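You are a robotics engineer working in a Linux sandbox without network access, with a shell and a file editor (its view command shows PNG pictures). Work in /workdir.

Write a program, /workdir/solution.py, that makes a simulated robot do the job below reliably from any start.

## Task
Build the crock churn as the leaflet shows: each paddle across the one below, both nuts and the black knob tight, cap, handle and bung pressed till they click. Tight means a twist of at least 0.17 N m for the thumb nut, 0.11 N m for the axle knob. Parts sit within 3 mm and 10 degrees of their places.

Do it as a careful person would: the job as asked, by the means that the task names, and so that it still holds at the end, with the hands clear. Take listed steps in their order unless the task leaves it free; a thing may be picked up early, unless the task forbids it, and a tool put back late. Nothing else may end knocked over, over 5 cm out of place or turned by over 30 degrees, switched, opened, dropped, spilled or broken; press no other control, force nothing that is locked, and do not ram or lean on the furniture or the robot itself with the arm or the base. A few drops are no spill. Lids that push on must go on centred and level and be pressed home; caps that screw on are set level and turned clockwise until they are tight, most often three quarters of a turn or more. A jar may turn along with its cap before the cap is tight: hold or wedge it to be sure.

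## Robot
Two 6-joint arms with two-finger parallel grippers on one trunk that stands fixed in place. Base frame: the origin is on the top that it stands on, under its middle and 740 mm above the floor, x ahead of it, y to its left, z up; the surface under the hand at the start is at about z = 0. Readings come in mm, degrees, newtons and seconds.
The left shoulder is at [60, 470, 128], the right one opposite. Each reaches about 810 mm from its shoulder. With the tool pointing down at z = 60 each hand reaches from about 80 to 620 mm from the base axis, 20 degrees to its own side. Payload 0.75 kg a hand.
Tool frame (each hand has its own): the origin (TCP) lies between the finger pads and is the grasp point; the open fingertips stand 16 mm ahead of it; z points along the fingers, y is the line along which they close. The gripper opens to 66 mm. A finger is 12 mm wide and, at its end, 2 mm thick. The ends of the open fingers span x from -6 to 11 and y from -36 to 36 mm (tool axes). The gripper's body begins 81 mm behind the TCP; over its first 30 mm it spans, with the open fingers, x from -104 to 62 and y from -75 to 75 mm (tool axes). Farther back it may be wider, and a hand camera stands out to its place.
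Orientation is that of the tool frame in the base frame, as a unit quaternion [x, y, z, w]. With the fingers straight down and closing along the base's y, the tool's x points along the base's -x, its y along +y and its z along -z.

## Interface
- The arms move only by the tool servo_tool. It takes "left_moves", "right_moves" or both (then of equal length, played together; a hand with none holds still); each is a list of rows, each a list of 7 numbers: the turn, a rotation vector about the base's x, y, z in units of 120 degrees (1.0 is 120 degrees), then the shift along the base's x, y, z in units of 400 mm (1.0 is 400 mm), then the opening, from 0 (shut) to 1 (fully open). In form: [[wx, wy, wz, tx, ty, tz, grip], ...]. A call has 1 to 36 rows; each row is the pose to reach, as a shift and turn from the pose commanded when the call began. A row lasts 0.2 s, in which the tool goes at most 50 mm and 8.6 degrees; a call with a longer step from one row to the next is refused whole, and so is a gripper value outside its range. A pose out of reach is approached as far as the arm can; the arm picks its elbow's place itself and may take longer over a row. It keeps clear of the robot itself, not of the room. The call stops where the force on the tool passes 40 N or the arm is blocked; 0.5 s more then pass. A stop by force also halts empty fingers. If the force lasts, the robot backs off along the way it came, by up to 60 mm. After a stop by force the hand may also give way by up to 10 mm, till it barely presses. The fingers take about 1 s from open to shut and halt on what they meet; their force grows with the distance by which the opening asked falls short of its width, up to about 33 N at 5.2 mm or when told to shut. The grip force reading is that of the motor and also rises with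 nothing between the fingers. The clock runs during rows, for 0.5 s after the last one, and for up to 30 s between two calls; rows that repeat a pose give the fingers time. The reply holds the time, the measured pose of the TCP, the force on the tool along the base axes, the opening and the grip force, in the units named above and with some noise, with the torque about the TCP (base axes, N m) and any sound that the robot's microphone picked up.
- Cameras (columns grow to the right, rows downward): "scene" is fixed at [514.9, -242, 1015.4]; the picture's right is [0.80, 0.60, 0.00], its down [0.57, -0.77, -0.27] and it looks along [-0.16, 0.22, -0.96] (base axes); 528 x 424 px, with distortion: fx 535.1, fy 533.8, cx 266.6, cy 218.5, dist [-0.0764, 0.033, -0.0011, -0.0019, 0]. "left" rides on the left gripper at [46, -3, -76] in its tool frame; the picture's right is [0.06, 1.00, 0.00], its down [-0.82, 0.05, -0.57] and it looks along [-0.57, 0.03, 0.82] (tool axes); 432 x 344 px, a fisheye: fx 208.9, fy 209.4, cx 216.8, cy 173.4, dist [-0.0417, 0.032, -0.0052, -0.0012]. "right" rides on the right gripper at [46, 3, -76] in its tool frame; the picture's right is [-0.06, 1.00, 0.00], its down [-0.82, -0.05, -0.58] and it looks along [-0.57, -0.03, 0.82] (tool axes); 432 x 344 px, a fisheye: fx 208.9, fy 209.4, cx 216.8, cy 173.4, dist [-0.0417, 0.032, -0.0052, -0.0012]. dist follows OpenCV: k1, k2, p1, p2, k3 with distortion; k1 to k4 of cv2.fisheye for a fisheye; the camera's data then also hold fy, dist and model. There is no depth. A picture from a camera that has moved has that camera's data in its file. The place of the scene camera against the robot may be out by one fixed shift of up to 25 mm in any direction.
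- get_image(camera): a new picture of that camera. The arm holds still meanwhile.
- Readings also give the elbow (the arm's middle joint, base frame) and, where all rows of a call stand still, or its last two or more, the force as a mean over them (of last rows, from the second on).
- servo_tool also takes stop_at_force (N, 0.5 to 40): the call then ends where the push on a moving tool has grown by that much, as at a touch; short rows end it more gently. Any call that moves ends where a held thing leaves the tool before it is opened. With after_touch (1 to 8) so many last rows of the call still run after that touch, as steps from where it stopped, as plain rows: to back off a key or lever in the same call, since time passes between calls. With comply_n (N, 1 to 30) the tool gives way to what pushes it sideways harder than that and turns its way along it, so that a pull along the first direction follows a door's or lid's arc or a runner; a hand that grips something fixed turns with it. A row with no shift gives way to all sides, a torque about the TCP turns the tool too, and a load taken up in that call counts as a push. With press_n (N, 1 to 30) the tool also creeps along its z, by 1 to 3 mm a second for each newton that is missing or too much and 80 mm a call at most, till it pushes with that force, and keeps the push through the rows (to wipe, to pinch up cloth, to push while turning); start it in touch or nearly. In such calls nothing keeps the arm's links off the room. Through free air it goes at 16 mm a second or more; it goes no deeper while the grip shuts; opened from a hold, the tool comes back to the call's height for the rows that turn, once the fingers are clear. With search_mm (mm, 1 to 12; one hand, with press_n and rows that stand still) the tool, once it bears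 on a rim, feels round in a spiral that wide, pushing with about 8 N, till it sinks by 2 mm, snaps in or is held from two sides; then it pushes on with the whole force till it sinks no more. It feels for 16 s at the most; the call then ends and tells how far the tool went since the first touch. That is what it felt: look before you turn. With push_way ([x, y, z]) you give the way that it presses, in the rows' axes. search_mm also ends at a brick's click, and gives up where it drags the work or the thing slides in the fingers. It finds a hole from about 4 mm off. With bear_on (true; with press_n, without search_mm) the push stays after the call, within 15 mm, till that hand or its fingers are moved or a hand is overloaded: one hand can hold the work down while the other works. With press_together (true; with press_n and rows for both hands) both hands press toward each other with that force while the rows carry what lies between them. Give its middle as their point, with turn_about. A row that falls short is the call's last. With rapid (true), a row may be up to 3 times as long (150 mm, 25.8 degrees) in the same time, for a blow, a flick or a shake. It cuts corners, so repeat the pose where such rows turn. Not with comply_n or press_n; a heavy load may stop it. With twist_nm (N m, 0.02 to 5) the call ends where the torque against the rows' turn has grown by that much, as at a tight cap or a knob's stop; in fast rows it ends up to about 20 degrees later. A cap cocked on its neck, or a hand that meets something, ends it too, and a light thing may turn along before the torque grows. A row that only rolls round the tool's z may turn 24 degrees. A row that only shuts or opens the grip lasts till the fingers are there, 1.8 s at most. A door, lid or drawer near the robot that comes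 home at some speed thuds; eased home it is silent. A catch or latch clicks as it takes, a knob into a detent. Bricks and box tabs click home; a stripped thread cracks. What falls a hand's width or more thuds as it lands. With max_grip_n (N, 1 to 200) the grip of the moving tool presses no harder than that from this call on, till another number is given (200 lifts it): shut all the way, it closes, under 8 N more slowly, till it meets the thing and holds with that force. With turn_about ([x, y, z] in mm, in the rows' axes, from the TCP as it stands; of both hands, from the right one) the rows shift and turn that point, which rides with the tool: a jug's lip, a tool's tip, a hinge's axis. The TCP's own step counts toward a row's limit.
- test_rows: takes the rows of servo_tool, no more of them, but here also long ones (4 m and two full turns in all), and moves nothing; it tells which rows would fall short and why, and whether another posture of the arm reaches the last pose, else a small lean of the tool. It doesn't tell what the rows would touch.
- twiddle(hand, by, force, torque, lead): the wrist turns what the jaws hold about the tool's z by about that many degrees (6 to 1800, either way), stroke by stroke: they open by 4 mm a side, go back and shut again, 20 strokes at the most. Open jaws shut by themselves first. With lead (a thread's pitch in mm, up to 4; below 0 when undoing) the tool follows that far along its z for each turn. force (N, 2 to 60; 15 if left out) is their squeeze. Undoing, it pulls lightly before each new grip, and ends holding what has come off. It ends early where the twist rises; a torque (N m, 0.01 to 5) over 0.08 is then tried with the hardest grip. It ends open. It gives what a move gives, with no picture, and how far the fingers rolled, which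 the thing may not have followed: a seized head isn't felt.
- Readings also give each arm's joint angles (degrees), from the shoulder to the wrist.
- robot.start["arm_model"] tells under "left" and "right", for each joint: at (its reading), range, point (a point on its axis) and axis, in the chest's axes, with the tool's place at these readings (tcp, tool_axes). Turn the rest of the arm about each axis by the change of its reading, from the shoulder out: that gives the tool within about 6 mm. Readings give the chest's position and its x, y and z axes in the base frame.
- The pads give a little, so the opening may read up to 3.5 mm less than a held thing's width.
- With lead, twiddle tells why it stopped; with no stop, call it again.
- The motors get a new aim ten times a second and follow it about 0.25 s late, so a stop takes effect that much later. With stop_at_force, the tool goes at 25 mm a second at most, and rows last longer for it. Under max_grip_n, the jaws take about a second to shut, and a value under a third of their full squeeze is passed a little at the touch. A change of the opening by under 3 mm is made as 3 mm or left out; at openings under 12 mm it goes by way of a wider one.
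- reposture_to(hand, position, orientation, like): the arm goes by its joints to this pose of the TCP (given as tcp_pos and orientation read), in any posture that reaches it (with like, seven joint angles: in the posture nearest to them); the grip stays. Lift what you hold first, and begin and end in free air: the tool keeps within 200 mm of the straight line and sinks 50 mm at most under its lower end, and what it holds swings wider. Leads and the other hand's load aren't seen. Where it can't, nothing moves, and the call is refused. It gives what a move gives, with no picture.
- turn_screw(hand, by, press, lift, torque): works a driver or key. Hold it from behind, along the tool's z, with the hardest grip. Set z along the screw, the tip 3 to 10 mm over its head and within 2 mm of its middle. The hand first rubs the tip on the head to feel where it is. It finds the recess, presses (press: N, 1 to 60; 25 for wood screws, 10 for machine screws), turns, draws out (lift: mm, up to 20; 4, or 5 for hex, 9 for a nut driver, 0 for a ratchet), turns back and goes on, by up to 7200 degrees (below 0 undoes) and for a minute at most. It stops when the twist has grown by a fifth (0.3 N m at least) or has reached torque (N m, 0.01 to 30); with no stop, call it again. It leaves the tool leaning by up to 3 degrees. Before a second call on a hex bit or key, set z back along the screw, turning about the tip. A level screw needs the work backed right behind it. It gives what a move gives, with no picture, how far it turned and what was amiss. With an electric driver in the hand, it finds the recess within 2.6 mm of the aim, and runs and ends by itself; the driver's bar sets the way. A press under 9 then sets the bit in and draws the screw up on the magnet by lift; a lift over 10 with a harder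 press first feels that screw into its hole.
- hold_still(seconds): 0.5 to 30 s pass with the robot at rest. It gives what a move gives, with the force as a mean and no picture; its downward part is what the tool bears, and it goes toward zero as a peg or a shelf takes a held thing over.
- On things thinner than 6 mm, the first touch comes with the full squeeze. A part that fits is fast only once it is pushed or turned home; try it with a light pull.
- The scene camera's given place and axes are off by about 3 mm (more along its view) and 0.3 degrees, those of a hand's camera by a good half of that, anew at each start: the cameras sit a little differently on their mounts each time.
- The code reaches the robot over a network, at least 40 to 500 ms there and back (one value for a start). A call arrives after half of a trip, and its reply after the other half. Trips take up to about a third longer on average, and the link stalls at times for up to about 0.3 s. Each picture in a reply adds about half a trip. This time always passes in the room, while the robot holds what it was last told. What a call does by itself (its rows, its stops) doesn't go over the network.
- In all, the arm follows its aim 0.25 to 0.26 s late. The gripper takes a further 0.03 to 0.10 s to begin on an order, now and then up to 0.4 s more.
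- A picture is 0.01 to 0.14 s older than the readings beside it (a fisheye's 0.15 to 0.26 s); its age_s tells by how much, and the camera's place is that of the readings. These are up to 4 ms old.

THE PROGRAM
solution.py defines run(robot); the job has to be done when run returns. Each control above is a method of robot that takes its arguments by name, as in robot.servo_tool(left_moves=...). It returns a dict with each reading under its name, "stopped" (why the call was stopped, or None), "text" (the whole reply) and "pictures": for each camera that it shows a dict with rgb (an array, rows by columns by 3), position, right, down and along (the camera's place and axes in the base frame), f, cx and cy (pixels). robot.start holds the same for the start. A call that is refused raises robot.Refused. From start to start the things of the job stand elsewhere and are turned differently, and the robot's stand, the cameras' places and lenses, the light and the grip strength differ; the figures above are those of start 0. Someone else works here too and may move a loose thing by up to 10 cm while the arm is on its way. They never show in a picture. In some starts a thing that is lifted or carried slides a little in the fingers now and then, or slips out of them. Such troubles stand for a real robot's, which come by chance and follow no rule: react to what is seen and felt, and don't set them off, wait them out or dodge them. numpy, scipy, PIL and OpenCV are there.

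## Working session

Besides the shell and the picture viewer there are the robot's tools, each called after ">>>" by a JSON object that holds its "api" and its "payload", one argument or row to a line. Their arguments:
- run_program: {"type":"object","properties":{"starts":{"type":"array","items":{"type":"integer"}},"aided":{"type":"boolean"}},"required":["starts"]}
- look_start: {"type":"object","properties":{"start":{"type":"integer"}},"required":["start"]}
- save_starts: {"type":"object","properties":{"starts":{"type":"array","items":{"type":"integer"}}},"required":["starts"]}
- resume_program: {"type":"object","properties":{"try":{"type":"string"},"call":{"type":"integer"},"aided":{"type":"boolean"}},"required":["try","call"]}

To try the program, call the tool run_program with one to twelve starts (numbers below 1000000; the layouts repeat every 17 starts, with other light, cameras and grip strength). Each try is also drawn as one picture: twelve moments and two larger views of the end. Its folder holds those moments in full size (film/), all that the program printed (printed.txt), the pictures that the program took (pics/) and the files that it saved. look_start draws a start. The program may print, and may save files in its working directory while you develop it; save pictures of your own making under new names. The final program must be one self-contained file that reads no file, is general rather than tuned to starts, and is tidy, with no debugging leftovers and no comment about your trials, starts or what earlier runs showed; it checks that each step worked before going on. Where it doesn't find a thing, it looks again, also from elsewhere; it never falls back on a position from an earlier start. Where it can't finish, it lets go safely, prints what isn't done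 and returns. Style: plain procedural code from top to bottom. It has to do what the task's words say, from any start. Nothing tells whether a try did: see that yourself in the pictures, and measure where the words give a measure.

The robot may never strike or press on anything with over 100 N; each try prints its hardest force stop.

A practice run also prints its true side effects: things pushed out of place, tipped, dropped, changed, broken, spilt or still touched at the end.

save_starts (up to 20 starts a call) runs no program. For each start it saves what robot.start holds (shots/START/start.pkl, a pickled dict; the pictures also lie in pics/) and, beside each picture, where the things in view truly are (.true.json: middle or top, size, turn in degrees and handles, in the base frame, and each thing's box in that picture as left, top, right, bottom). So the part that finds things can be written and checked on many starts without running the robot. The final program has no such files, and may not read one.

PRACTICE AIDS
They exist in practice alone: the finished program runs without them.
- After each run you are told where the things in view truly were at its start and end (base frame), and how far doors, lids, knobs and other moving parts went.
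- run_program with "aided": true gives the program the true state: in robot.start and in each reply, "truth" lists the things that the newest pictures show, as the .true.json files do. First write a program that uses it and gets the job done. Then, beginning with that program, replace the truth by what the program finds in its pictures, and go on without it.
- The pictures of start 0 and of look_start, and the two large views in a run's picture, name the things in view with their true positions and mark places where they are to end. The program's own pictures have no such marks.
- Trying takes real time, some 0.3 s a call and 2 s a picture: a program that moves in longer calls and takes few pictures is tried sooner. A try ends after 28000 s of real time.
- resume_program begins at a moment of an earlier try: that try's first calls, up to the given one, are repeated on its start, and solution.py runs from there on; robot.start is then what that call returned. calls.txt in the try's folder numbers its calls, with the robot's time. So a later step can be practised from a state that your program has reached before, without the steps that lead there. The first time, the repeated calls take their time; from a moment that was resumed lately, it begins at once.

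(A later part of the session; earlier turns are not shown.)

```bash
cd /workdir; cut -c1-260 runs/013_start1/printed.txt
```

```text
restore /workdir/ck/433.20_365.7_370.3.pkl [433.2 365.7 370.4]
 434.8 #1 go right miss [-0.   1.7 -1.2] F [-3.4, -3.2, -3.9] [-70.0 1.8 126.8 | tilt 0.0 -0.3 yaw -90.0] 
 436.5 #2 come_above dq [-0.05 -0.01  0.22 -0.11 -0.57 -0.02]
 436.5 #3 see_held nut 0.64 [-2.03  0.07 18.51] rot [ -1.9  -0.3 179.6] gap 23.8
 436.5 #3 see_landmark 0.73 [323.  -59.2 135.    7.5]
 440.5 #5 settle 0.29 askew [-0.2 -0.3 -0. ]
 442.9 #6 dip 14.8 -> [-71.7 0.2 100.9 | tilt 0.3 -0.9 yaw -90.3] F [-8.1, -8.3, -2.1] 
TRUTH nut [-70.    0.5] yaw -105 tilt 0 z [101. 113.]; nut [ 204.7 -142.9] yaw -1 tilt 0 z [ 0. 12.]
 443.9 #8 set_jaws 33.0 -> 33.4 
TRUTH nut [-70.    0.5] yaw -105 tilt 0 z [101. 113.]; nut [ 204.7 -142.9] yaw -1 tilt 0 z [ 0. 12.]
 445.5 #10 go right miss [0.5 2.  0.4] F [-2.8, -3.0, -3.5]  
448.1 #12 back roll -119.5 lag [ 0.21  0.92 -0.65 -0.11 -0.1  -0.52] Tz -0.090 F [-4.4, -4.3, -2.4] gap 33.4 gf 0.0 tool [-70.4 -0.2 144.5 | tilt 0.4 1.8 yaw -143.6] 
 448.1 #13 see_built nut 0.78 [-70.9 -1.6 102.2 | tilt -0.7 -0.4 yaw -90.0]
 449.7 #14 come_above dq [-0.17  0.06 -0.12 -0.2  -0.16 -0.41]
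 459.5 #19 settle 0.66 askew [-0.1  0.2 -0. ]
 461.7 #20 dip 11.5 -> tool [-71.2 -1.0 115.9 | tilt 0.0 0.3 yaw -143.5] F [-2.4, -3.4, -2.1] 
461.7 #20 there roll -119.4 lag [ 0.13  1.02 -0.51  0.25 -0.31  0.03] Tz 0.090 F [-2.4, -3.4, -2.1] gap 33.4 gf 0.0 tool [-71.2 -1.0 115.9 | tilt 0.0 0.3 yaw -143.5] 
 461.7 #21 see_built nut 0.79 [-71.4 -1.3 101.8 | tilt -0.6 -0.7 yaw -90.0]
== CHECKPOINT round nut call 22 t 462.8
 464.2 #23 set_jaws 0.0 -> 24.2 
464.2 #23 shut roll -119.2 lag [ 0.1   1.01 -0.48  0.02 -0.23 -0.07] Tz 0.040 F [-2.9, -2.7, 0.9] gap 24.2 gf 9.8 tool [-70.1 -1.3 116.1 | tilt 0.3 0.2 yaw -143.7] 
 465.5 #24 dip 3.0 -> tool [-70.2 -1.5 115.7 | tilt 0.2 0.2 yaw -143.5] F [-6.5, -8.4, 0.0] 
465.5 #24 press roll -119.3 lag [ 0.08  0.56 -0.57  0.12 -0.08  0.  ] Tz 0.090 F [-6.5, -8.4, 0.0] gap 24.2 gf 9.8 tool [-70.2 -1.5 115.7 | tilt 0.2 0.2 yaw -143.5] 
466.7 #25 roll roll -60.9 lag [ 0.14  0.55 -0.62 -0.02  0.23  0.91] Tz 0.170 F [-3.0, -5.0, 0.3] gap 24.2 gf 9.8 tool [-70.2 -2.3 115.5 | tilt 0.3 -0.1 yaw 158.0] 
467.8 #26 roll roll -0.8 lag [ 0.14  0.53 -0.7   0.28  0.47  0.81] Tz 0.170 F [0.0, -2.5, -0.3] gap 24.2 gf 9.8 tool [-71.2 -2.9 115.3 | tilt 0.0 -0.3 yaw 97.9] 
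469.0 #27 roll roll 59.3 lag [ 0.3   0.45 -0.82  0.18  0.39  0.68] Tz 0.140 F [4.2, 5.6, 4.6] gap 24.2 gf 10.2 tool [-72.2 -2.2 115.3 | tilt 0.1 -0.2 yaw 37.6] 
470.1 #28 roll roll 119.3 lag [ 0.26  0.51 -0.78  0.24  0.15  0.74] Tz 0.150 F [2.8, 2.8, 5.6] gap 24.2 gf 9.5 tool [-72.2 -1.5 115.0 | tilt 0.1 0.1 yaw -22.3] 
 471.1 #29 set_jaws 33.0 -> 33.2 
471.1 #29 open roll 119.6 lag [ 0.28  0.65 -0.61 -0.09 -0.15  0.4 ] Tz 0.150 F [-3.2, -4.7, -0.2] gap 33.2 gf 0.1 tool [-71.3 -1.1 114.7 | tilt 0.4 0.4 yaw -22.7] 
TRUTH nut [-70.    0.5] yaw 15 tilt 0 z [100. 112.]; nut [ 204.7 -142.9] yaw -1 tilt 0 z [ 0. 12.] 136.0 [322. -60.]
475.2 #33 back roll -119.3 lag [ 0.26  0.68 -0.6   0.09 -0.1  -0.71] Tz -0.120 F [-2.3, -3.4, -0.4] gap 33.2 gf 0.1 tool [-71.7 -1.4 114.6 | tilt 0.2 0.3 yaw -143.8] 
 476.8 #34 set_jaws 0.0 -> 22.7 
476.8 #34 shut roll -119.6 lag [ 0.16  0.63 -0.67  0.09 -0.07 -0.36] Tz -0.120 F [-0.3, -0.5, 2.7] gap 22.7 gf 10.2 tool [-70.9 -1.1 114.6 | tilt 0.2 0.3 yaw -143.3] 
477.9 #35 roll roll -60.8 lag [ 0.16  0.68 -0.63  0.12  0.15  0.75] Tz 0.140 F [2.6, 1.9, 3.0] gap 22.7 gf 10.0 tool [-71.0 -2.0 114.4 | tilt 0.2 0.1 yaw 157.8] 
479.1 #36 roll roll -0.6 lag [ 0.19  0.69 -0.64  0.24  0.2   0.61] Tz 0.180 F [-4.9, -7.5, -0.2] gap 22.7 gf 9.5 tool [-71.6 -2.2 114.3 | tilt 0.0 0.1 yaw 97.6] 
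480.4 #37 roll roll 59.6 lag [ 0.16  0.72 -0.62  0.45  0.09  0.39] Tz 0.160 F [-3.1, -5.8, -0.9] gap 22.7 gf 9.9 tool [-72.0 -1.9 114.1 | tilt -0.2 0.2 yaw 37.5] 
481.7 #38 roll roll 119.2 lag [ 0.28  0.77 -0.55  0.16 -0.18  0.77] Tz 0.150 F [-1.4, -3.0, 0.7] gap 22.7 gf 9.9 tool [-72.1 -1.3 114.0 | tilt 0.1 0.4 yaw -22.3] 
 482.6 #39 set_jaws 33.0 -> 32.8 
482.6 #39 open roll 119.7 lag [ 0.28  0.81 -0.53 -0.1   0.04  0.33] Tz 0.140 F [0.4, 0.2, 0.6] gap 32.8 gf 0.0 tool [-71.2 -2.1 113.8 | tilt 0.4 0.3 yaw -22.8] 
TRUTH nut [-70.   -0.7] yaw 136 tilt 0 z [100. 112.]; nut [ 207.2 -139.3] yaw 0 tilt 0 z [ 0. 12.] 135.0 [322. -60.]
486.9 #43 back roll -118.9 lag [ 0.25  0.86 -0.49  0.09 -0.02 -1.06] Tz -0.170 F [-1.8, -2.2, -0.9] gap 32.8 gf 0.1 tool [-71.6 -2.1 113.6 | tilt 0.2 0.3 yaw -144.1] 
 488.4 #44 set_jaws 0.0 -> 23.5 
488.4 #44 shut roll -119.8 lag [ 0.3   0.86 -0.51  0.19  0.07 -0.23] Tz -0.170 F [0.6, -0.2, 1.1] gap 23.5 gf 9.8 tool [-72.3 -2.4 113.5 | tilt 0.1 0.2 yaw -143.3] 
489.6 #45 roll roll -60.6 lag [ 0.31  0.84 -0.63  0.28 -0.13  0.62] Tz 0.170 F [-0.2, -0.5, 0.1] gap 22.7 gf 10.1 tool [-72.8 -1.2 113.0 | tilt -0.0 0.5 yaw 157.5] 
490.8 #46 roll roll -0.6 lag [ 0.22  0.78 -0.74  0.16 -0.07  0.65] Tz 0.160 F [2.5, 2.9, 2.1] gap 22.6 gf 9.5 tool [-71.6 -0.8 113.0 | tilt 0.1 0.5 yaw 97.6] 
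492.2 #47 roll roll 59.7 lag [ 0.22  0.82 -0.73 -0.09  0.05  0.31] Tz 0.170 F [-3.9, -5.2, 0.2] gap 22.6 gf 9.7 tool [-70.7 -1.2 112.7 | tilt 0.4 0.5 yaw 37.3] 
493.4 #48 roll roll 119.3 lag [ 0.16  0.85 -0.71  0.03  0.15  0.66] Tz 0.130 F [-4.4, -5.7, -0.2] gap 22.7 gf 9.9 tool [-70.6 -1.7 112.6 | tilt 0.2 0.4 yaw -22.3] 
 494.3 #49 set_jaws 33.0 -> 32.6 
494.3 #49 open roll 120.2 lag [ 0.16  0.83 -0.71  0.14  0.15 -0.18] Tz 0.120 F [-2.4, -4.1, -1.4] gap 32.6 gf 0.0 tool [-71.0 -1.7 112.7 | tilt 0.1 0.3 yaw -23.1] 
TRUTH nut [-70.7   0. ] yaw -90 tilt 0 z [ 99. 111.]; nut [ 207.2 -139.3] yaw 0 tilt 0 z [ 0. 12.] 135.0 [322. -60.]
498.7 #53 back roll -119.3 lag [ 0.08  0.89 -0.58  0.25  0.07 -0.69] Tz -0.100 F [2.2, 3.3, 1.0] gap 32.6 gf 0.1 tool [-70.7 -1.9 112.9 | tilt 0.0 0.3 yaw -143.5] 
 500.0 #54 set_jaws 0.0 -> 24.1 
500.0 #54 shut roll -119.9 lag [ 0.19  0.87 -0.65  0.13 -0.1  -0.09] Tz -0.170 F [-1.3, -1.1, 0.6] gap 24.1 gf 9.5 tool [-71.3 -1.1 112.7 | tilt 0.1 0.6 yaw -143.1] 
501.2 #55 roll roll -61.0 lag [ 0.23  0.9  -0.61  0.04  0.    0.99] Tz 0.150 F [-4.0, -6.8, -0.3] gap 22.7 gf 10.0 tool [-71.2 -1.6 112.6 | tilt 0.2 0.5 yaw 158.0] 
502.3 #56 roll roll -1.0 lag [ 0.19  0.87 -0.66  0.21  0.05  0.98] Tz 0.160 F [1.4, -0.9, 0.0] gap 22.6 gf 9.7 tool [-71.5 -1.6 112.6 | tilt 0.1 0.4 yaw 98.0] 
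503.5 #57 roll roll 59.0 lag [ 0.24  0.85 -0.77  0.23  0.08  0.96] Tz 0.130 F [-4.1, -4.8, -0.1] gap 22.6 gf 10.0 tool [-72.0 -1.2 112.2 | tilt 0.0 0.5 yaw 37.9] 
504.6 #58 roll roll 119.2 lag [ 0.27  0.94 -0.68  0.18 -0.11  0.76] Tz 0.170 F [3.4, 2.9, 2.5] gap 22.6 gf 9.9 tool [-72.2 -0.9 112.0 | tilt 0.1 0.7 yaw -22.3] 
 505.6 #59 set_jaws 33.0 -> 32.6 
505.6 #59 open roll 119.6 lag [ 0.23  0.85 -0.81  0.04  0.15  0.42] Tz 0.130 F [-1.1, -2.9, -1.3] gap 32.6 gf 0.1 tool [-71.3 -1.2 112.0 | tilt 0.2 0.5 yaw -22.6] 
TRUTH nut [-70.7   0. ] yaw 45 tilt 0 z [ 98. 110.]; nut [ 207.2 -139.3] yaw 0 tilt 0 z [ 0. 12.] 135.0 [322. -60.]
509.7 #63 back roll -119.0 lag [ 0.22  0.9  -0.7   0.25  0.2  -1.01] Tz -0.130 F [5.9, 5.0, 1.7] gap 32.6 gf 0.0 tool [-71.9 -1.9 112.2 | tilt 0.0 0.3 yaw -144.0] 
 511.1 #64 set_jaws 0.0 -> 24.1 
511.1 #64 shut roll -119.8 lag [ 0.21  0.89 -0.75  0.13  0.02 -0.19] Tz -0.130 F [-3.1, -3.9, 0.6] gap 24.1 gf 9.8 tool [-71.4 -1.1 112.0 | tilt 0.1 0.6 yaw -143.2] 
512.8 #65 roll roll -60.2 lag [ 0.22  0.92 -0.73  0.04  0.13  0.15] Tz 0.150 F [2.4, 0.7, 1.5] gap 22.6 gf 9.8 tool [-71.2 -1.5 111.9 | tilt 0.2 0.5 yaw 157.1] 
513.9 #66 roll roll -0.8 lag [ 0.21  0.89 -0.79  0.16  0.09  0.79] Tz 0.130 F [-4.2, -6.2, -0.1] gap 22.6 gf 9.6 tool [-71.5 -1.2 111.8 | tilt 0.1 0.5 yaw 97.8] 
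515.1 #67 roll roll 59.3 lag [ 0.22  0.9  -0.8   0.3   0.06  0.7 ] Tz 0.100 F [0.7, -1.8, 0.0] gap 22.6 gf 9.7 tool [-72.1 -1.0 111.7 | tilt -0.0 0.6 yaw 37.7] 
516.2 #68 roll roll 119.2 lag [ 0.22  0.94 -0.77  0.31 -0.12  0.77] Tz 0.120 F [-1.7, -3.8, -0.3] gap 22.6 gf 10.0 tool [-72.1 -0.5 111.5 | tilt -0.1 0.8 yaw -22.2] 
 517.2 #69 set_jaws 33.0 -> 32.6 
517.2 #69 open roll 119.8 lag [ 0.24  0.94 -0.73  0.16  0.17  0.25] Tz 0.130 F [0.4, -0.5, 0.0] gap 32.6 gf 0.1 tool [-71.7 -1.7 111.7 | tilt 0.1 0.4 yaw -22.8] 
TRUTH nut [-70.   -0.7] yaw -180 tilt 0 z [ 98. 110.]; nut [ 207.9 -140. ] yaw 0 tilt 0 z [ 0. 12.] 135.0 [322. -61.]
521.3 #73 back roll -119.2 lag [ 0.22  0.96 -0.18  0.13 -0.49 -0.76] Tz -0.120 F [-6.8, -7.4, -1.8] gap 32.6 gf 0.1 tool [-71.4 -1.8 114.4 | tilt 0.1 0.6 yaw -143.8] 
 523.1 #74 set_jaws 0.0 -> 24.1 
523.1 #74 shut roll -119.6 lag [ 0.21  1.   -0.11  0.26 -0.69 -0.44] Tz -0.140 F [-4.5, -7.2, -0.5] gap 24.1 gf 9.8 tool [-71.9 -1.4 114.4 | tilt -0.0 0.7 yaw -143.4] 
524.3 #75 roll roll -60.5 lag [ 0.46  0.9  -0.27  0.41 -0.53  0.5 ] Tz 0.200 F [-3.4, -5.4, -0.7] gap 22.7 gf 9.7 tool [-74.5 -1.4 114.4 | tilt -0.2 0.6 yaw 157.3] 
525.6 #76 roll roll -0.6 lag [ 0.35  1.02 -0.18  0.12 -0.75  0.64] Tz 0.140 F [2.1, 0.8, 3.7] gap 22.7 gf 10.0 tool [-72.6 -0.9 113.9 | tilt 0.1 0.9 yaw 97.5] 
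526.7 #77 roll roll 59.3 lag [ 0.22  0.97 -0.28 -0.19 -0.32  0.68] Tz 0.080 F [4.6, 3.9, 3.9] gap 22.7 gf 9.8 tool [-70.4 -1.9 113.8 | tilt 0.4 0.5 yaw 37.6] 
527.9 #78 roll roll 119.3 lag [ 0.08  1.01 -0.25  0.1   0.32  0.67] Tz 0.130 F [8.8, 9.2, 2.3] gap 22.7 gf 9.5 tool [-70.0 -4.2 113.6 | tilt 0.2 -0.1 yaw -22.2] 
 529.2 #79 set_jaws 33.0 -> 32.6 
529.2 #79 open roll 119.9 lag [ 0.07  0.98 -0.54  0.13  0.23  0.15] Tz 0.080 F [2.9, 2.7, 0.8] gap 32.6 gf 0.2 tool [-70.2 -2.7 112.4 | tilt 0.1 0.2 yaw -22.7] 
TRUTH nut [-70.7  -0.2] yaw -45 tilt 0 z [ 97. 109.]; nut [ 205.4 -142.2] yaw -1 tilt 0 z [ 0. 12.] 136.0 [323. -60.]
533.4 #83 back roll -119.3 lag [ 0.1   0.96 -0.51 -0.06 -0.27 -0.73] Tz -0.110 F [-4.7, -4.3, -1.9] gap 32.6 gf 0.1 tool [-69.9 -1.0 112.6 | tilt 0.3 0.7 yaw -143.7] 
 534.9 #84 set_jaws 0.0 -> 24.0 
534.9 #84 shut roll -119.8 lag [ 0.1   1.01 -0.27 -0.06 -0.47 -0.16] Tz -0.030 F [-1.4, -1.5, 0.1] gap 24.0 gf 9.9 tool [-69.8 -1.3 113.5 | tilt 0.3 0.7 yaw -143.1] 
536.6 #85 roll roll -60.4 lag [ 0.07  0.9  -0.45 -0.02  0.4   0.42] Tz 0.180 F [0.0, -0.8, 0.5] gap 22.7 gf 9.3 tool [-69.5 -3.6 113.5 | tilt 0.3 -0.1 yaw 157.5] 
537.8 #86 roll roll -0.8 lag [ 0.3   1.04 -0.27  0.25 -0.06  0.82] Tz 0.140 F [4.1, 2.4, 1.9] gap 22.8 gf 9.7 tool [-72.4 -2.9 113.2 | tilt 0.0 0.3 yaw 97.8] 
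539.0 #87 roll roll 59.6 lag [ 0.59  0.95 -0.48  0.46 -0.23  0.36] Tz 0.120 F [4.5, 2.3, 2.4] gap 22.8 gf 9.7 tool [-75.7 -1.6 112.8 | tilt -0.2 0.6 yaw 37.0] 
540.2 #88 roll roll 119.3 lag [ 0.69  0.93 -0.5   0.44 -0.5   0.72] Tz 0.150 F [-2.2, -5.1, -0.3] gap 22.8 gf 9.7 tool [-76.5 -0.7 112.9 | tilt -0.2 0.9 yaw -22.7] 
 541.2 #89 set_jaws 33.0 -> 32.8 
541.2 #89 open roll 119.9 lag [ 0.34  0.94 -0.49  0.27 -0.06  0.08] Tz 0.110 F [-0.5, -1.0, -0.6] gap 32.8 gf 0.1 tool [-72.9 -2.0 112.9 | tilt -0.0 0.4 yaw -23.0] 
TRUTH nut [-70.7   1.2] yaw 89 tilt 0 z [ 97. 109.]; nut [ 206.9 -142.2] yaw -1 tilt 0 z [ 0. 12.] 136.0 [324. -61.]
545.3 #93 back roll -119.4 lag [ 0.33  0.87 -0.67  0.09  0.17 -0.65] Tz -0.120 F [0.2, -0.7, 0.0] gap 32.8 gf 0.0 tool [-72.2 -2.0 112.6 | tilt 0.2 0.3 yaw -143.8] 
 546.9 #94 set_jaws 0.0 -> 24.1 
546.9 #94 shut roll -119.8 lag [ 0.29  0.91 -0.57  0.2  -0.23 -0.24] Tz -0.160 F [-1.8, -0.9, 0.6] gap 24.1 gf 9.7 tool [-72.4 -1.0 112.8 | tilt 0.1 0.7 yaw -143.3] 
548.5 #95 roll roll -60.4 lag [ 0.36  0.95 -0.6   0.15  0.16  0.37] Tz 0.140 F [3.2, 3.3, 2.1] gap 22.6 gf 9.6 tool [-72.7 -2.3 112.3 | tilt 0.1 0.3 yaw 157.2] 
549.7 #96 roll roll -0.7 lag [ 0.34  0.86 -0.71  0.36  0.14  0.74] Tz 0.150 F [-1.1, -3.7, 0.2] gap 22.6 gf 9.8 tool [-73.3 -1.8 112.5 | tilt -0.1 0.4 yaw 97.6] 
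551.0 #97 roll roll 59.5 lag [ 0.48  0.94 -0.59  0.3  -0.1   0.51] Tz 0.140 F [-4.7, -6.7, 0.6] gap 22.6 gf 9.7 tool [-74.3 -1.5 112.4 | tilt -0.0 0.6 yaw 37.3] 
552.2 #98 roll roll 119.5 lag [ 0.45  0.97 -0.56  0.42 -0.28  0.49] Tz 0.140 F [1.8, -0.7, 1.0] gap 22.6 gf 9.1 tool [-74.5 -1.0 112.2 | tilt -0.2 0.7 yaw -22.7] 
 553.1 #99 set_jaws 33.0 -> 32.6 
553.1 #99 open roll 120.1 lag [ 0.17  0.94 -0.68  0.36  0.36 -0.11] Tz 0.150 F [4.4, 4.3, 1.0] gap 32.6 gf 0.0 tool [-71.8 -2.6 112.0 | tilt -0.1 0.2 yaw -23.0] 
TRUTH nut [-69.3   0. ] yaw -135 tilt 0 z [ 96. 108.]; nut [ 210.  -139.3] yaw 0 tilt 0 z [ 0. 12.] 135.0 [324. -62.]
557.3 #103 back roll -119.0 lag [ 0.26  0.98 -0.57  0.17 -0.32 -0.95] Tz -0.120 F [-5.2, -5.9, -2.1] gap 32.6 gf 0.1 tool [-72.0 -0.7 112.2 | tilt 0.1 0.8 yaw -144.0] 
 558.6 #104 set_jaws 0.0 -> 24.1 
558.6 #104 shut roll -119.9 lag [ 0.28  0.89 -0.7   0.08 -0.35 -0.11] Tz -0.090 F [2.1, 2.0, 2.6] gap 24.1 gf 9.9 tool [-71.9 -0.0 112.3 | tilt 0.2 0.9 yaw -143.2] 
559.8 #105 roll roll -60.9 lag [ 0.34  0.97 -0.56  0.04  0.02  0.94] Tz 0.160 F [-0.8, -1.6, 0.5] gap 22.7 gf 9.5 tool [-72.2 -1.9 112.3 | tilt 0.2 0.5 yaw 157.8] 
561.0 #106 roll roll -0.8 lag [ 0.38  0.88 -0.77  0.22 -0.09  0.81] Tz 0.160 F [-2.0, -3.9, -0.1] gap 22.7 gf 9.7 tool [-73.2 -0.7 112.0 | tilt 0.0 0.7 yaw 97.6] 
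562.1 #107 roll roll 59.4 lag [ 0.4   0.97 -0.65  0.5  -0.3   0.62] Tz 0.110 F [2.8, 0.1, 1.0] gap 22.7 gf 9.7 tool [-74.3 -0.6 111.8 | tilt -0.3 0.8 yaw 37.5] 
563.3 #108 roll roll 119.4 lag [ 0.51  0.84 -0.91  0.44 -0.19  0.63] Tz 0.150 F [0.4, -1.0, 1.7] gap 22.7 gf 10.1 tool [-75.0 0.1 111.6 | tilt -0.2 0.9 yaw -22.6] 
 564.2 #109 set_jaws 33.0 -> 32.8 
564.2 #109 open roll 119.8 lag [ 0.25  0.89 -0.82  0.28  0.1   0.24] Tz 0.140 F [4.0, 3.4, 0.6] gap 32.8 gf 0.0 tool [-72.3 -1.1 111.7 | tilt -0.0 0.5 yaw -22.8] 
TRUTH nut [-70.7  -0. ] yaw 0 tilt 0 z [ 95. 107.]; nut [ 209.3 -140. ] yaw 0 tilt 0 z [ 0. 12.] 135.0 [323. -62.]
568.7 #113 back roll -119.0 lag [ 0.28  0.86 -0.79  0.13  0.02 -1.05] Tz -0.140 F [-3.6, -5.7, -1.5] gap 32.8 gf 0.0 tool [-72.0 -0.9 112.1 | tilt 0.1 0.6 yaw -144.1] 
```

```bash
cd /workdir && ls -la . src dev && wc -l src/*.py && cat mk && cat src/00*.py src/10_motion.py
```

```text
.:
total 104
drwxr-xr-x 10 agent agent  4096 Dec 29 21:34 .
drwxr-xr-x 22 root  root   4096 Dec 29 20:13 ..
drwxr-xr-x  2 agent agent  4096 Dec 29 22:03 __pycache__
drwxr-xr-x  2 agent agent  4096 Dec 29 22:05 ck
drwxr-xr-x  2 agent agent  4096 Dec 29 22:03 dev
-rw-r--r--  1 agent agent   382 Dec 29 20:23 lib0.py
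-rwxr-xr-x  1 agent agent   132 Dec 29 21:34 mk
drwxr-xr-x  2 agent agent  4096 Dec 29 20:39 pics
drwxr-xr-x 19 agent agent  4096 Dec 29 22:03 runs
drwxr-xr-x 18 agent agent  4096 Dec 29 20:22 shots
-rw-r--r--  1 agent agent 55898 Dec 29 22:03 solution.py
drwxr-xr-x  2 agent agent  4096 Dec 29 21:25 src
drwxr-xr-x  3 agent agent  4096 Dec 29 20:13 start0

dev:
total 132
drwxr-xr-x  2 agent agent 4096 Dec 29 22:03 .
drwxr-xr-x 10 agent agent 4096 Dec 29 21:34 ..
-rw-r--r--  1 agent agent 2179 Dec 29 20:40 ba1.py
-rw-r--r--  1 agent agent 2120 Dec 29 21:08 ba2.py
-rw-r--r--  1 agent agent 3158 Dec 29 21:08 ba3.py
-rw-r--r--  1 agent agent 1596 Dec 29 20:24 base.py
-rw-r--r--  1 agent agent 2001 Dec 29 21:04 cal1.py
-rw-r--r--  1 agent agent 1378 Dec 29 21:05 cal2.py
-rw-r--r--  1 agent agent  706 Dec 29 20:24 e1.py
-rw-r--r--  1 agent agent 2199 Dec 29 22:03 e10.py
-rw-r--r--  1 agent agent 1927 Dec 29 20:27 e2.py
-rw-r--r--  1 agent agent 1022 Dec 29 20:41 e3.py
-rw-r--r--  1 agent agent 1564 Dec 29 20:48 e4.py
-rw-r--r--  1 agent agent 2082 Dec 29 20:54 e5.py
-rw-r--r--  1 agent agent 1727 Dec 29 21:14 e6.py
-rw-r--r--  1 agent agent 1016 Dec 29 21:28 e7.py
-rw-r--r--  1 agent agent  660 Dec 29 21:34 e8.py
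-rw-r--r--  1 agent agent 1545 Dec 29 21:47 e9.py
-rw-r--r--  1 agent agent 4345 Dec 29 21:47 env.py
-rw-r--r--  1 agent agent 2486 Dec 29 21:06 fing.py
-rw-r--r--  1 agent agent 4145 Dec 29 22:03 h.py
-rw-r--r--  1 agent agent 1270 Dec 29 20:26 kin.py
-rw-r--r--  1 agent agent  382 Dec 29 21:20 lib0.py
-rw-r--r--  1 agent agent  681 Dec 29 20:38 mont.py
-rw-r--r--  1 agent agent 1668 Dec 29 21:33 plans.py
-rw-r--r--  1 agent agent 3138 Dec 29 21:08 shapes.py
-rw-r--r--  1 agent agent  415 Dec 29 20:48 spy.py
-rw-r--r--  1 agent agent  824 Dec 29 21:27 t.py
-rw-r--r--  1 agent agent 1204 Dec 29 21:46 truthworld.py
-rw-r--r--  1 agent agent 6401 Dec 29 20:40 vis0.py

src:
total 68
drwxr-xr-x  2 agent agent  4096 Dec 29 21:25 .
drwxr-xr-x 10 agent agent  4096 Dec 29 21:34 ..
-rw-r--r--  1 agent agent  7491 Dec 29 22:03 10_motion.py
-rw-r--r--  1 agent agent 10698 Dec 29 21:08 20_vision.py
-rw-r--r--  1 agent agent  3387 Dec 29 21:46 30_shapes.py
-rw-r--r--  1 agent agent  6195 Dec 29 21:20 40_world.py
-rw-r--r--  1 agent agent  8377 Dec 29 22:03 50_plan.py
-rw-r--r--  1 agent agent  7690 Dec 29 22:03 60_grasp.py
-rw-r--r--  1 agent agent  4097 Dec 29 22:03 70_build.py
  186 src/10_motion.py
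  231 src/20_vision.py
   39 src/30_shapes.py
  142 src/40_world.py
  200 src/50_plan.py
  155 src/60_grasp.py
  108 src/70_build.py
 1061 total
#!/bin/sh
cd /workdir; cat src/*.py dev/truthworld.py dev/spy.py dev/h.py dev/$1.py > solution.py; python -m py_compile solution.py
import numpy as np
from numpy.linalg import inv
import cv2
from scipy.spatial.transform import Rotation
from scipy.optimize import least_squares

HANDS = ('left', 'right')
UP = np.array([0., 0., 1.])
LINK_TO_TOOL = np.array([[0., 0, 1], [0, 1, 0], [-1, 0, 0]])
STICTION = np.radians([.33, .7, .45, .25, .2, .35])      # first guess of each joint's dead band
S = {}                                                  # all that is known about this job


def turn(w):
    return Rotation.from_rotvec(w).as_matrix()


def rotvec(R):
    return Rotation.from_matrix(R).as_rotvec()


def about(axis, a):
    c, s = np.cos(a), np.sin(a)
    i, j = (axis + 1) % 3, (axis + 2) % 3
    R = np.eye(3)
    R[i, i], R[i, j], R[j, i], R[j, j] = c, -s, s, c
    return R


def wrap(a, period=2 * np.pi):
    return (a + period / 2) % period - period / 2


def norm(v):
    return float(np.linalg.norm(v))


def new_arm(start, hand):
    model = start['arm_model'][hand]
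    pts = np.array(model['point']) + start['chest position']
    tcp = np.array(model['tcp']) + start['chest position']
    S[hand] = dict(shoulder=pts[1], links=(norm(pts[3] - pts[1]), norm(pts[5] - pts[3]), norm(tcp - pts[5])),
                   grip=1., held=None, lag=np.column_stack([np.zeros(6), STICTION]),
                   lag_cov=np.array([np.diag([.015, d * .3]) ** 2 for d in STICTION]))
    S[hand]['q'] = S[hand]['aim'] = joints(hand, *read_pose(start, hand))


def read_pose(reply, hand):
    return np.array(reply[hand + '_tcp_pos'], float), Rotation.from_quat(reply[hand + '_orientation']).as_matrix()


def chain(hand, q):
    """Elbow, wrist, TCP and tool axes for the angles: azimuth, lift, bend, twist, pitch, roll."""
    upper, fore, tool = S[hand]['links']
    R = about(2, q[0]) @ about(1, -q[1])
    elbow = S[hand]['shoulder'] + upper * R[:, 0]
    R = R @ about(1, q[2])
    wrist = elbow + fore * R[:, 0]
    R = R @ about(0, q[3]) @ about(1, q[4]) @ about(0, q[5])
    return elbow, wrist, wrist + tool * R[:, 0], R @ LINK_TO_TOOL


def joints(hand, p, R):
    """Inverse of chain; a place out of reach gives a straight arm."""
    upper, fore, tool = S[hand]['links']
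    w = p - tool * R[:, 2] - S[hand]['shoulder']
    d = min(norm(w), upper + fore - 1e-3)
    azimuth = np.arctan2(w[1], w[0])
    lift = np.arctan2(w[2], np.hypot(w[0], w[1])) + np.arccos((upper ** 2 + d ** 2 - fore ** 2) / (2 * upper * d))
    bend = np.arccos((d ** 2 - upper ** 2 - fore ** 2) / (2 * upper * fore))
    W = (about(2, azimuth) @ about(1, bend - lift)).T @ R @ LINK_TO_TOOL.T
    return np.array([azimuth, lift, bend, np.arctan2(W[1, 0], -W[2, 0]), np.arccos(np.clip(W[0, 0], -1, 1)),
                     np.arctan2(W[0, 1], W[0, 2])])


def note(reply):
    S['reply'] = reply
    for hand in HANDS:
        S[hand]['q'] = joints(hand, *read_pose(reply, hand))
        S[hand]['gap'] = reply[hand + '_finger_gap']
    return reply


def fell_short(reply):
    return bool(reply['stopped']) or any('out of reach' in key for key in reply)


def send(hand, aims, grips=None, **options):
    """Play joint aims as rows, in as many calls as they need."""
    arm = S[hand]
    grips = [arm['grip']] * len(aims) if grips is None else grips
    rows, (p0, R0) = [], chain(hand, arm['aim'])[2:]
    for i, (aim, grip) in enumerate(zip(aims, grips)):
        p, R = chain(hand, aim)[2:]
        rows.append([*(rotvec(R @ R0.T) / np.radians(120)).tolist(), *((p - p0) / 400).tolist(), float(grip)])
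        if i == len(aims) - 1 or len(rows) == 36 or np.abs(rows[-1][:6]).max() > .8:
            reply = note(S['robot'].servo_tool(**{hand + '_moves': rows}, **options))
            arm['aim'], arm['grip'], rows, p0, R0 = aim, grip, [], p, R
            if fell_short(reply):
                lose_aim(hand)
                break
    return reply


def lose_aim(hand):
    """After a call that moved the aim by itself, it is known only roughly until the next reposture."""
    S[hand]['aim'], S[hand]['lost'] = S[hand]['q'].copy(), True


def reposture(hand, q):
    """Go by the joints to q, in free air. From then on the commanded pose is known exactly."""
    arm = S[hand]
    aim = q + arm['lag'][:, 0]
    p, R = chain(hand, aim)[2:]
    reply = note(S['robot'].reposture_to(hand=hand, position=p.tolist(), orientation=Rotation.from_matrix(R).as_quat().tolist()))
    arm['aim'], arm['lost'] = aim, False
    if fell_short(reply):
        lose_aim(hand)
    return reply


def learn_lag(hand, lag, way, travel):
    """A moving joint trails its aim by an offset plus a dead band; keep both up to date."""
    arm = S[hand]
    if np.abs(lag - arm['lag'][:, 0] - way * arm['lag'][:, 1]).max() > np.radians(2.2):
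        return
    for j in range(6):
        cov = arm['lag_cov'][j]
        cov += np.diag([2e-4 + (.003, .04, .04, .003, .005, .003)[j] * travel, 1e-4 + .002 * travel]) ** 2
        if way[j]:
            H = np.array([1., way[j]])
            gain = cov @ H / (H @ cov @ H + 1.6e-3 ** 2)
            arm['lag'][j] += gain * (lag[j] - H @ arm['lag'][j])
            cov -= np.outer(gain, H @ cov)
    arm['lag'][:, 0] = np.clip(arm['lag'][:, 0], -.045, .045)
    arm['lag'][:, 1] = np.clip(arm['lag'][:, 1], .3 * STICTION, 2 * STICTION)


def follow(hand, path, learn=True, grip=None, **options):
    """Take the joints along a path, leading each by its dead band in the way it is to go, then ease the lead."""
    arm = S[hand]
    start = arm['q']
    lead, at, way, aims = arm['aim'] - start, start.copy(), np.zeros(6), []
    for q in path:
        moves = np.abs(q - at) > np.radians([.03, .03, .05, .1, .1, .15])
        way[moves] = np.sign(q - at)[moves]
        at[moves] = q[moves]
        lead[moves] = (arm['lag'][:, 0] + way * arm['lag'][:, 1])[moves]
        aims.append(at + lead)
    aims = spaced(hand, aims)
    aims += aims[-1:] * 2 + [aims[-1] - .7 * way * arm['lag'][:, 1]]
    reply = send(hand, aims, None if grip is None else [grip] * len(aims), **options)
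    if learn and not arm.get('lost'):
        learn_lag(hand, aims[-2] - arm['q'], way * (np.abs(arm['q'] - start) > np.array([.012, .012, .012, .004, .004, .004])), np.abs(path[-1] - start)[1:3].max())
    return reply


def spaced(hand, aims):
    """Put in more rows where a step would be too long."""
    out, last = [], S[hand]['aim']
    for aim in aims:
        (p0, R0), (p1, R1) = chain(hand, last)[2:], chain(hand, aim)[2:]
        n = int(max(norm(p1 - p0) / 46, np.degrees(norm(rotvec(R1 @ R0.T))) / 8.2)) + 1
        out += [last + (aim - last) * (i + 1) / n for i in range(n)]
        last = aim
    return out


def eased(n):
    parts = np.ones(n) if n < 3 else np.r_[.5, np.ones(n - 1), .5]
    return np.cumsum(parts) / parts.sum()


def line(hand, q0, q1, step):
    """Joint path that takes the TCP straight from q0 to q1, easing in and out."""
    (p0, R0), (p1, R1) = chain(hand, q0)[2:], chain(hand, q1)[2:]
    swing = max(abs(q1[5] - q0[5] - q1[0] + q0[0]), norm(rotvec(R1 @ R0.T)))
    n = int(max(norm(p1 - p0) / step, np.degrees(swing) / 7.5)) + 1
    return [joints(hand, p0 + f * (p1 - p0), chain(hand, q0 + f * (q1 - q0))[3]) for f in eased(n)]


def arc(hand, q0, q1, step):
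    """Joint path on which all joints turn evenly."""
    ends = [chain(hand, q0 + f * (q1 - q0))[2:] for f in np.linspace(0, 1, 7)]
    n = max(max(norm(b[0] - a[0]) / step, np.degrees(norm(rotvec(b[1] @ a[1].T))) / 7.5) for a, b in zip(ends, ends[1:]))
    return [q0 + f * (q1 - q0) for f in eased(int(6 * n) + 1)]cat: 'src/00*.py': No such file or directory
```

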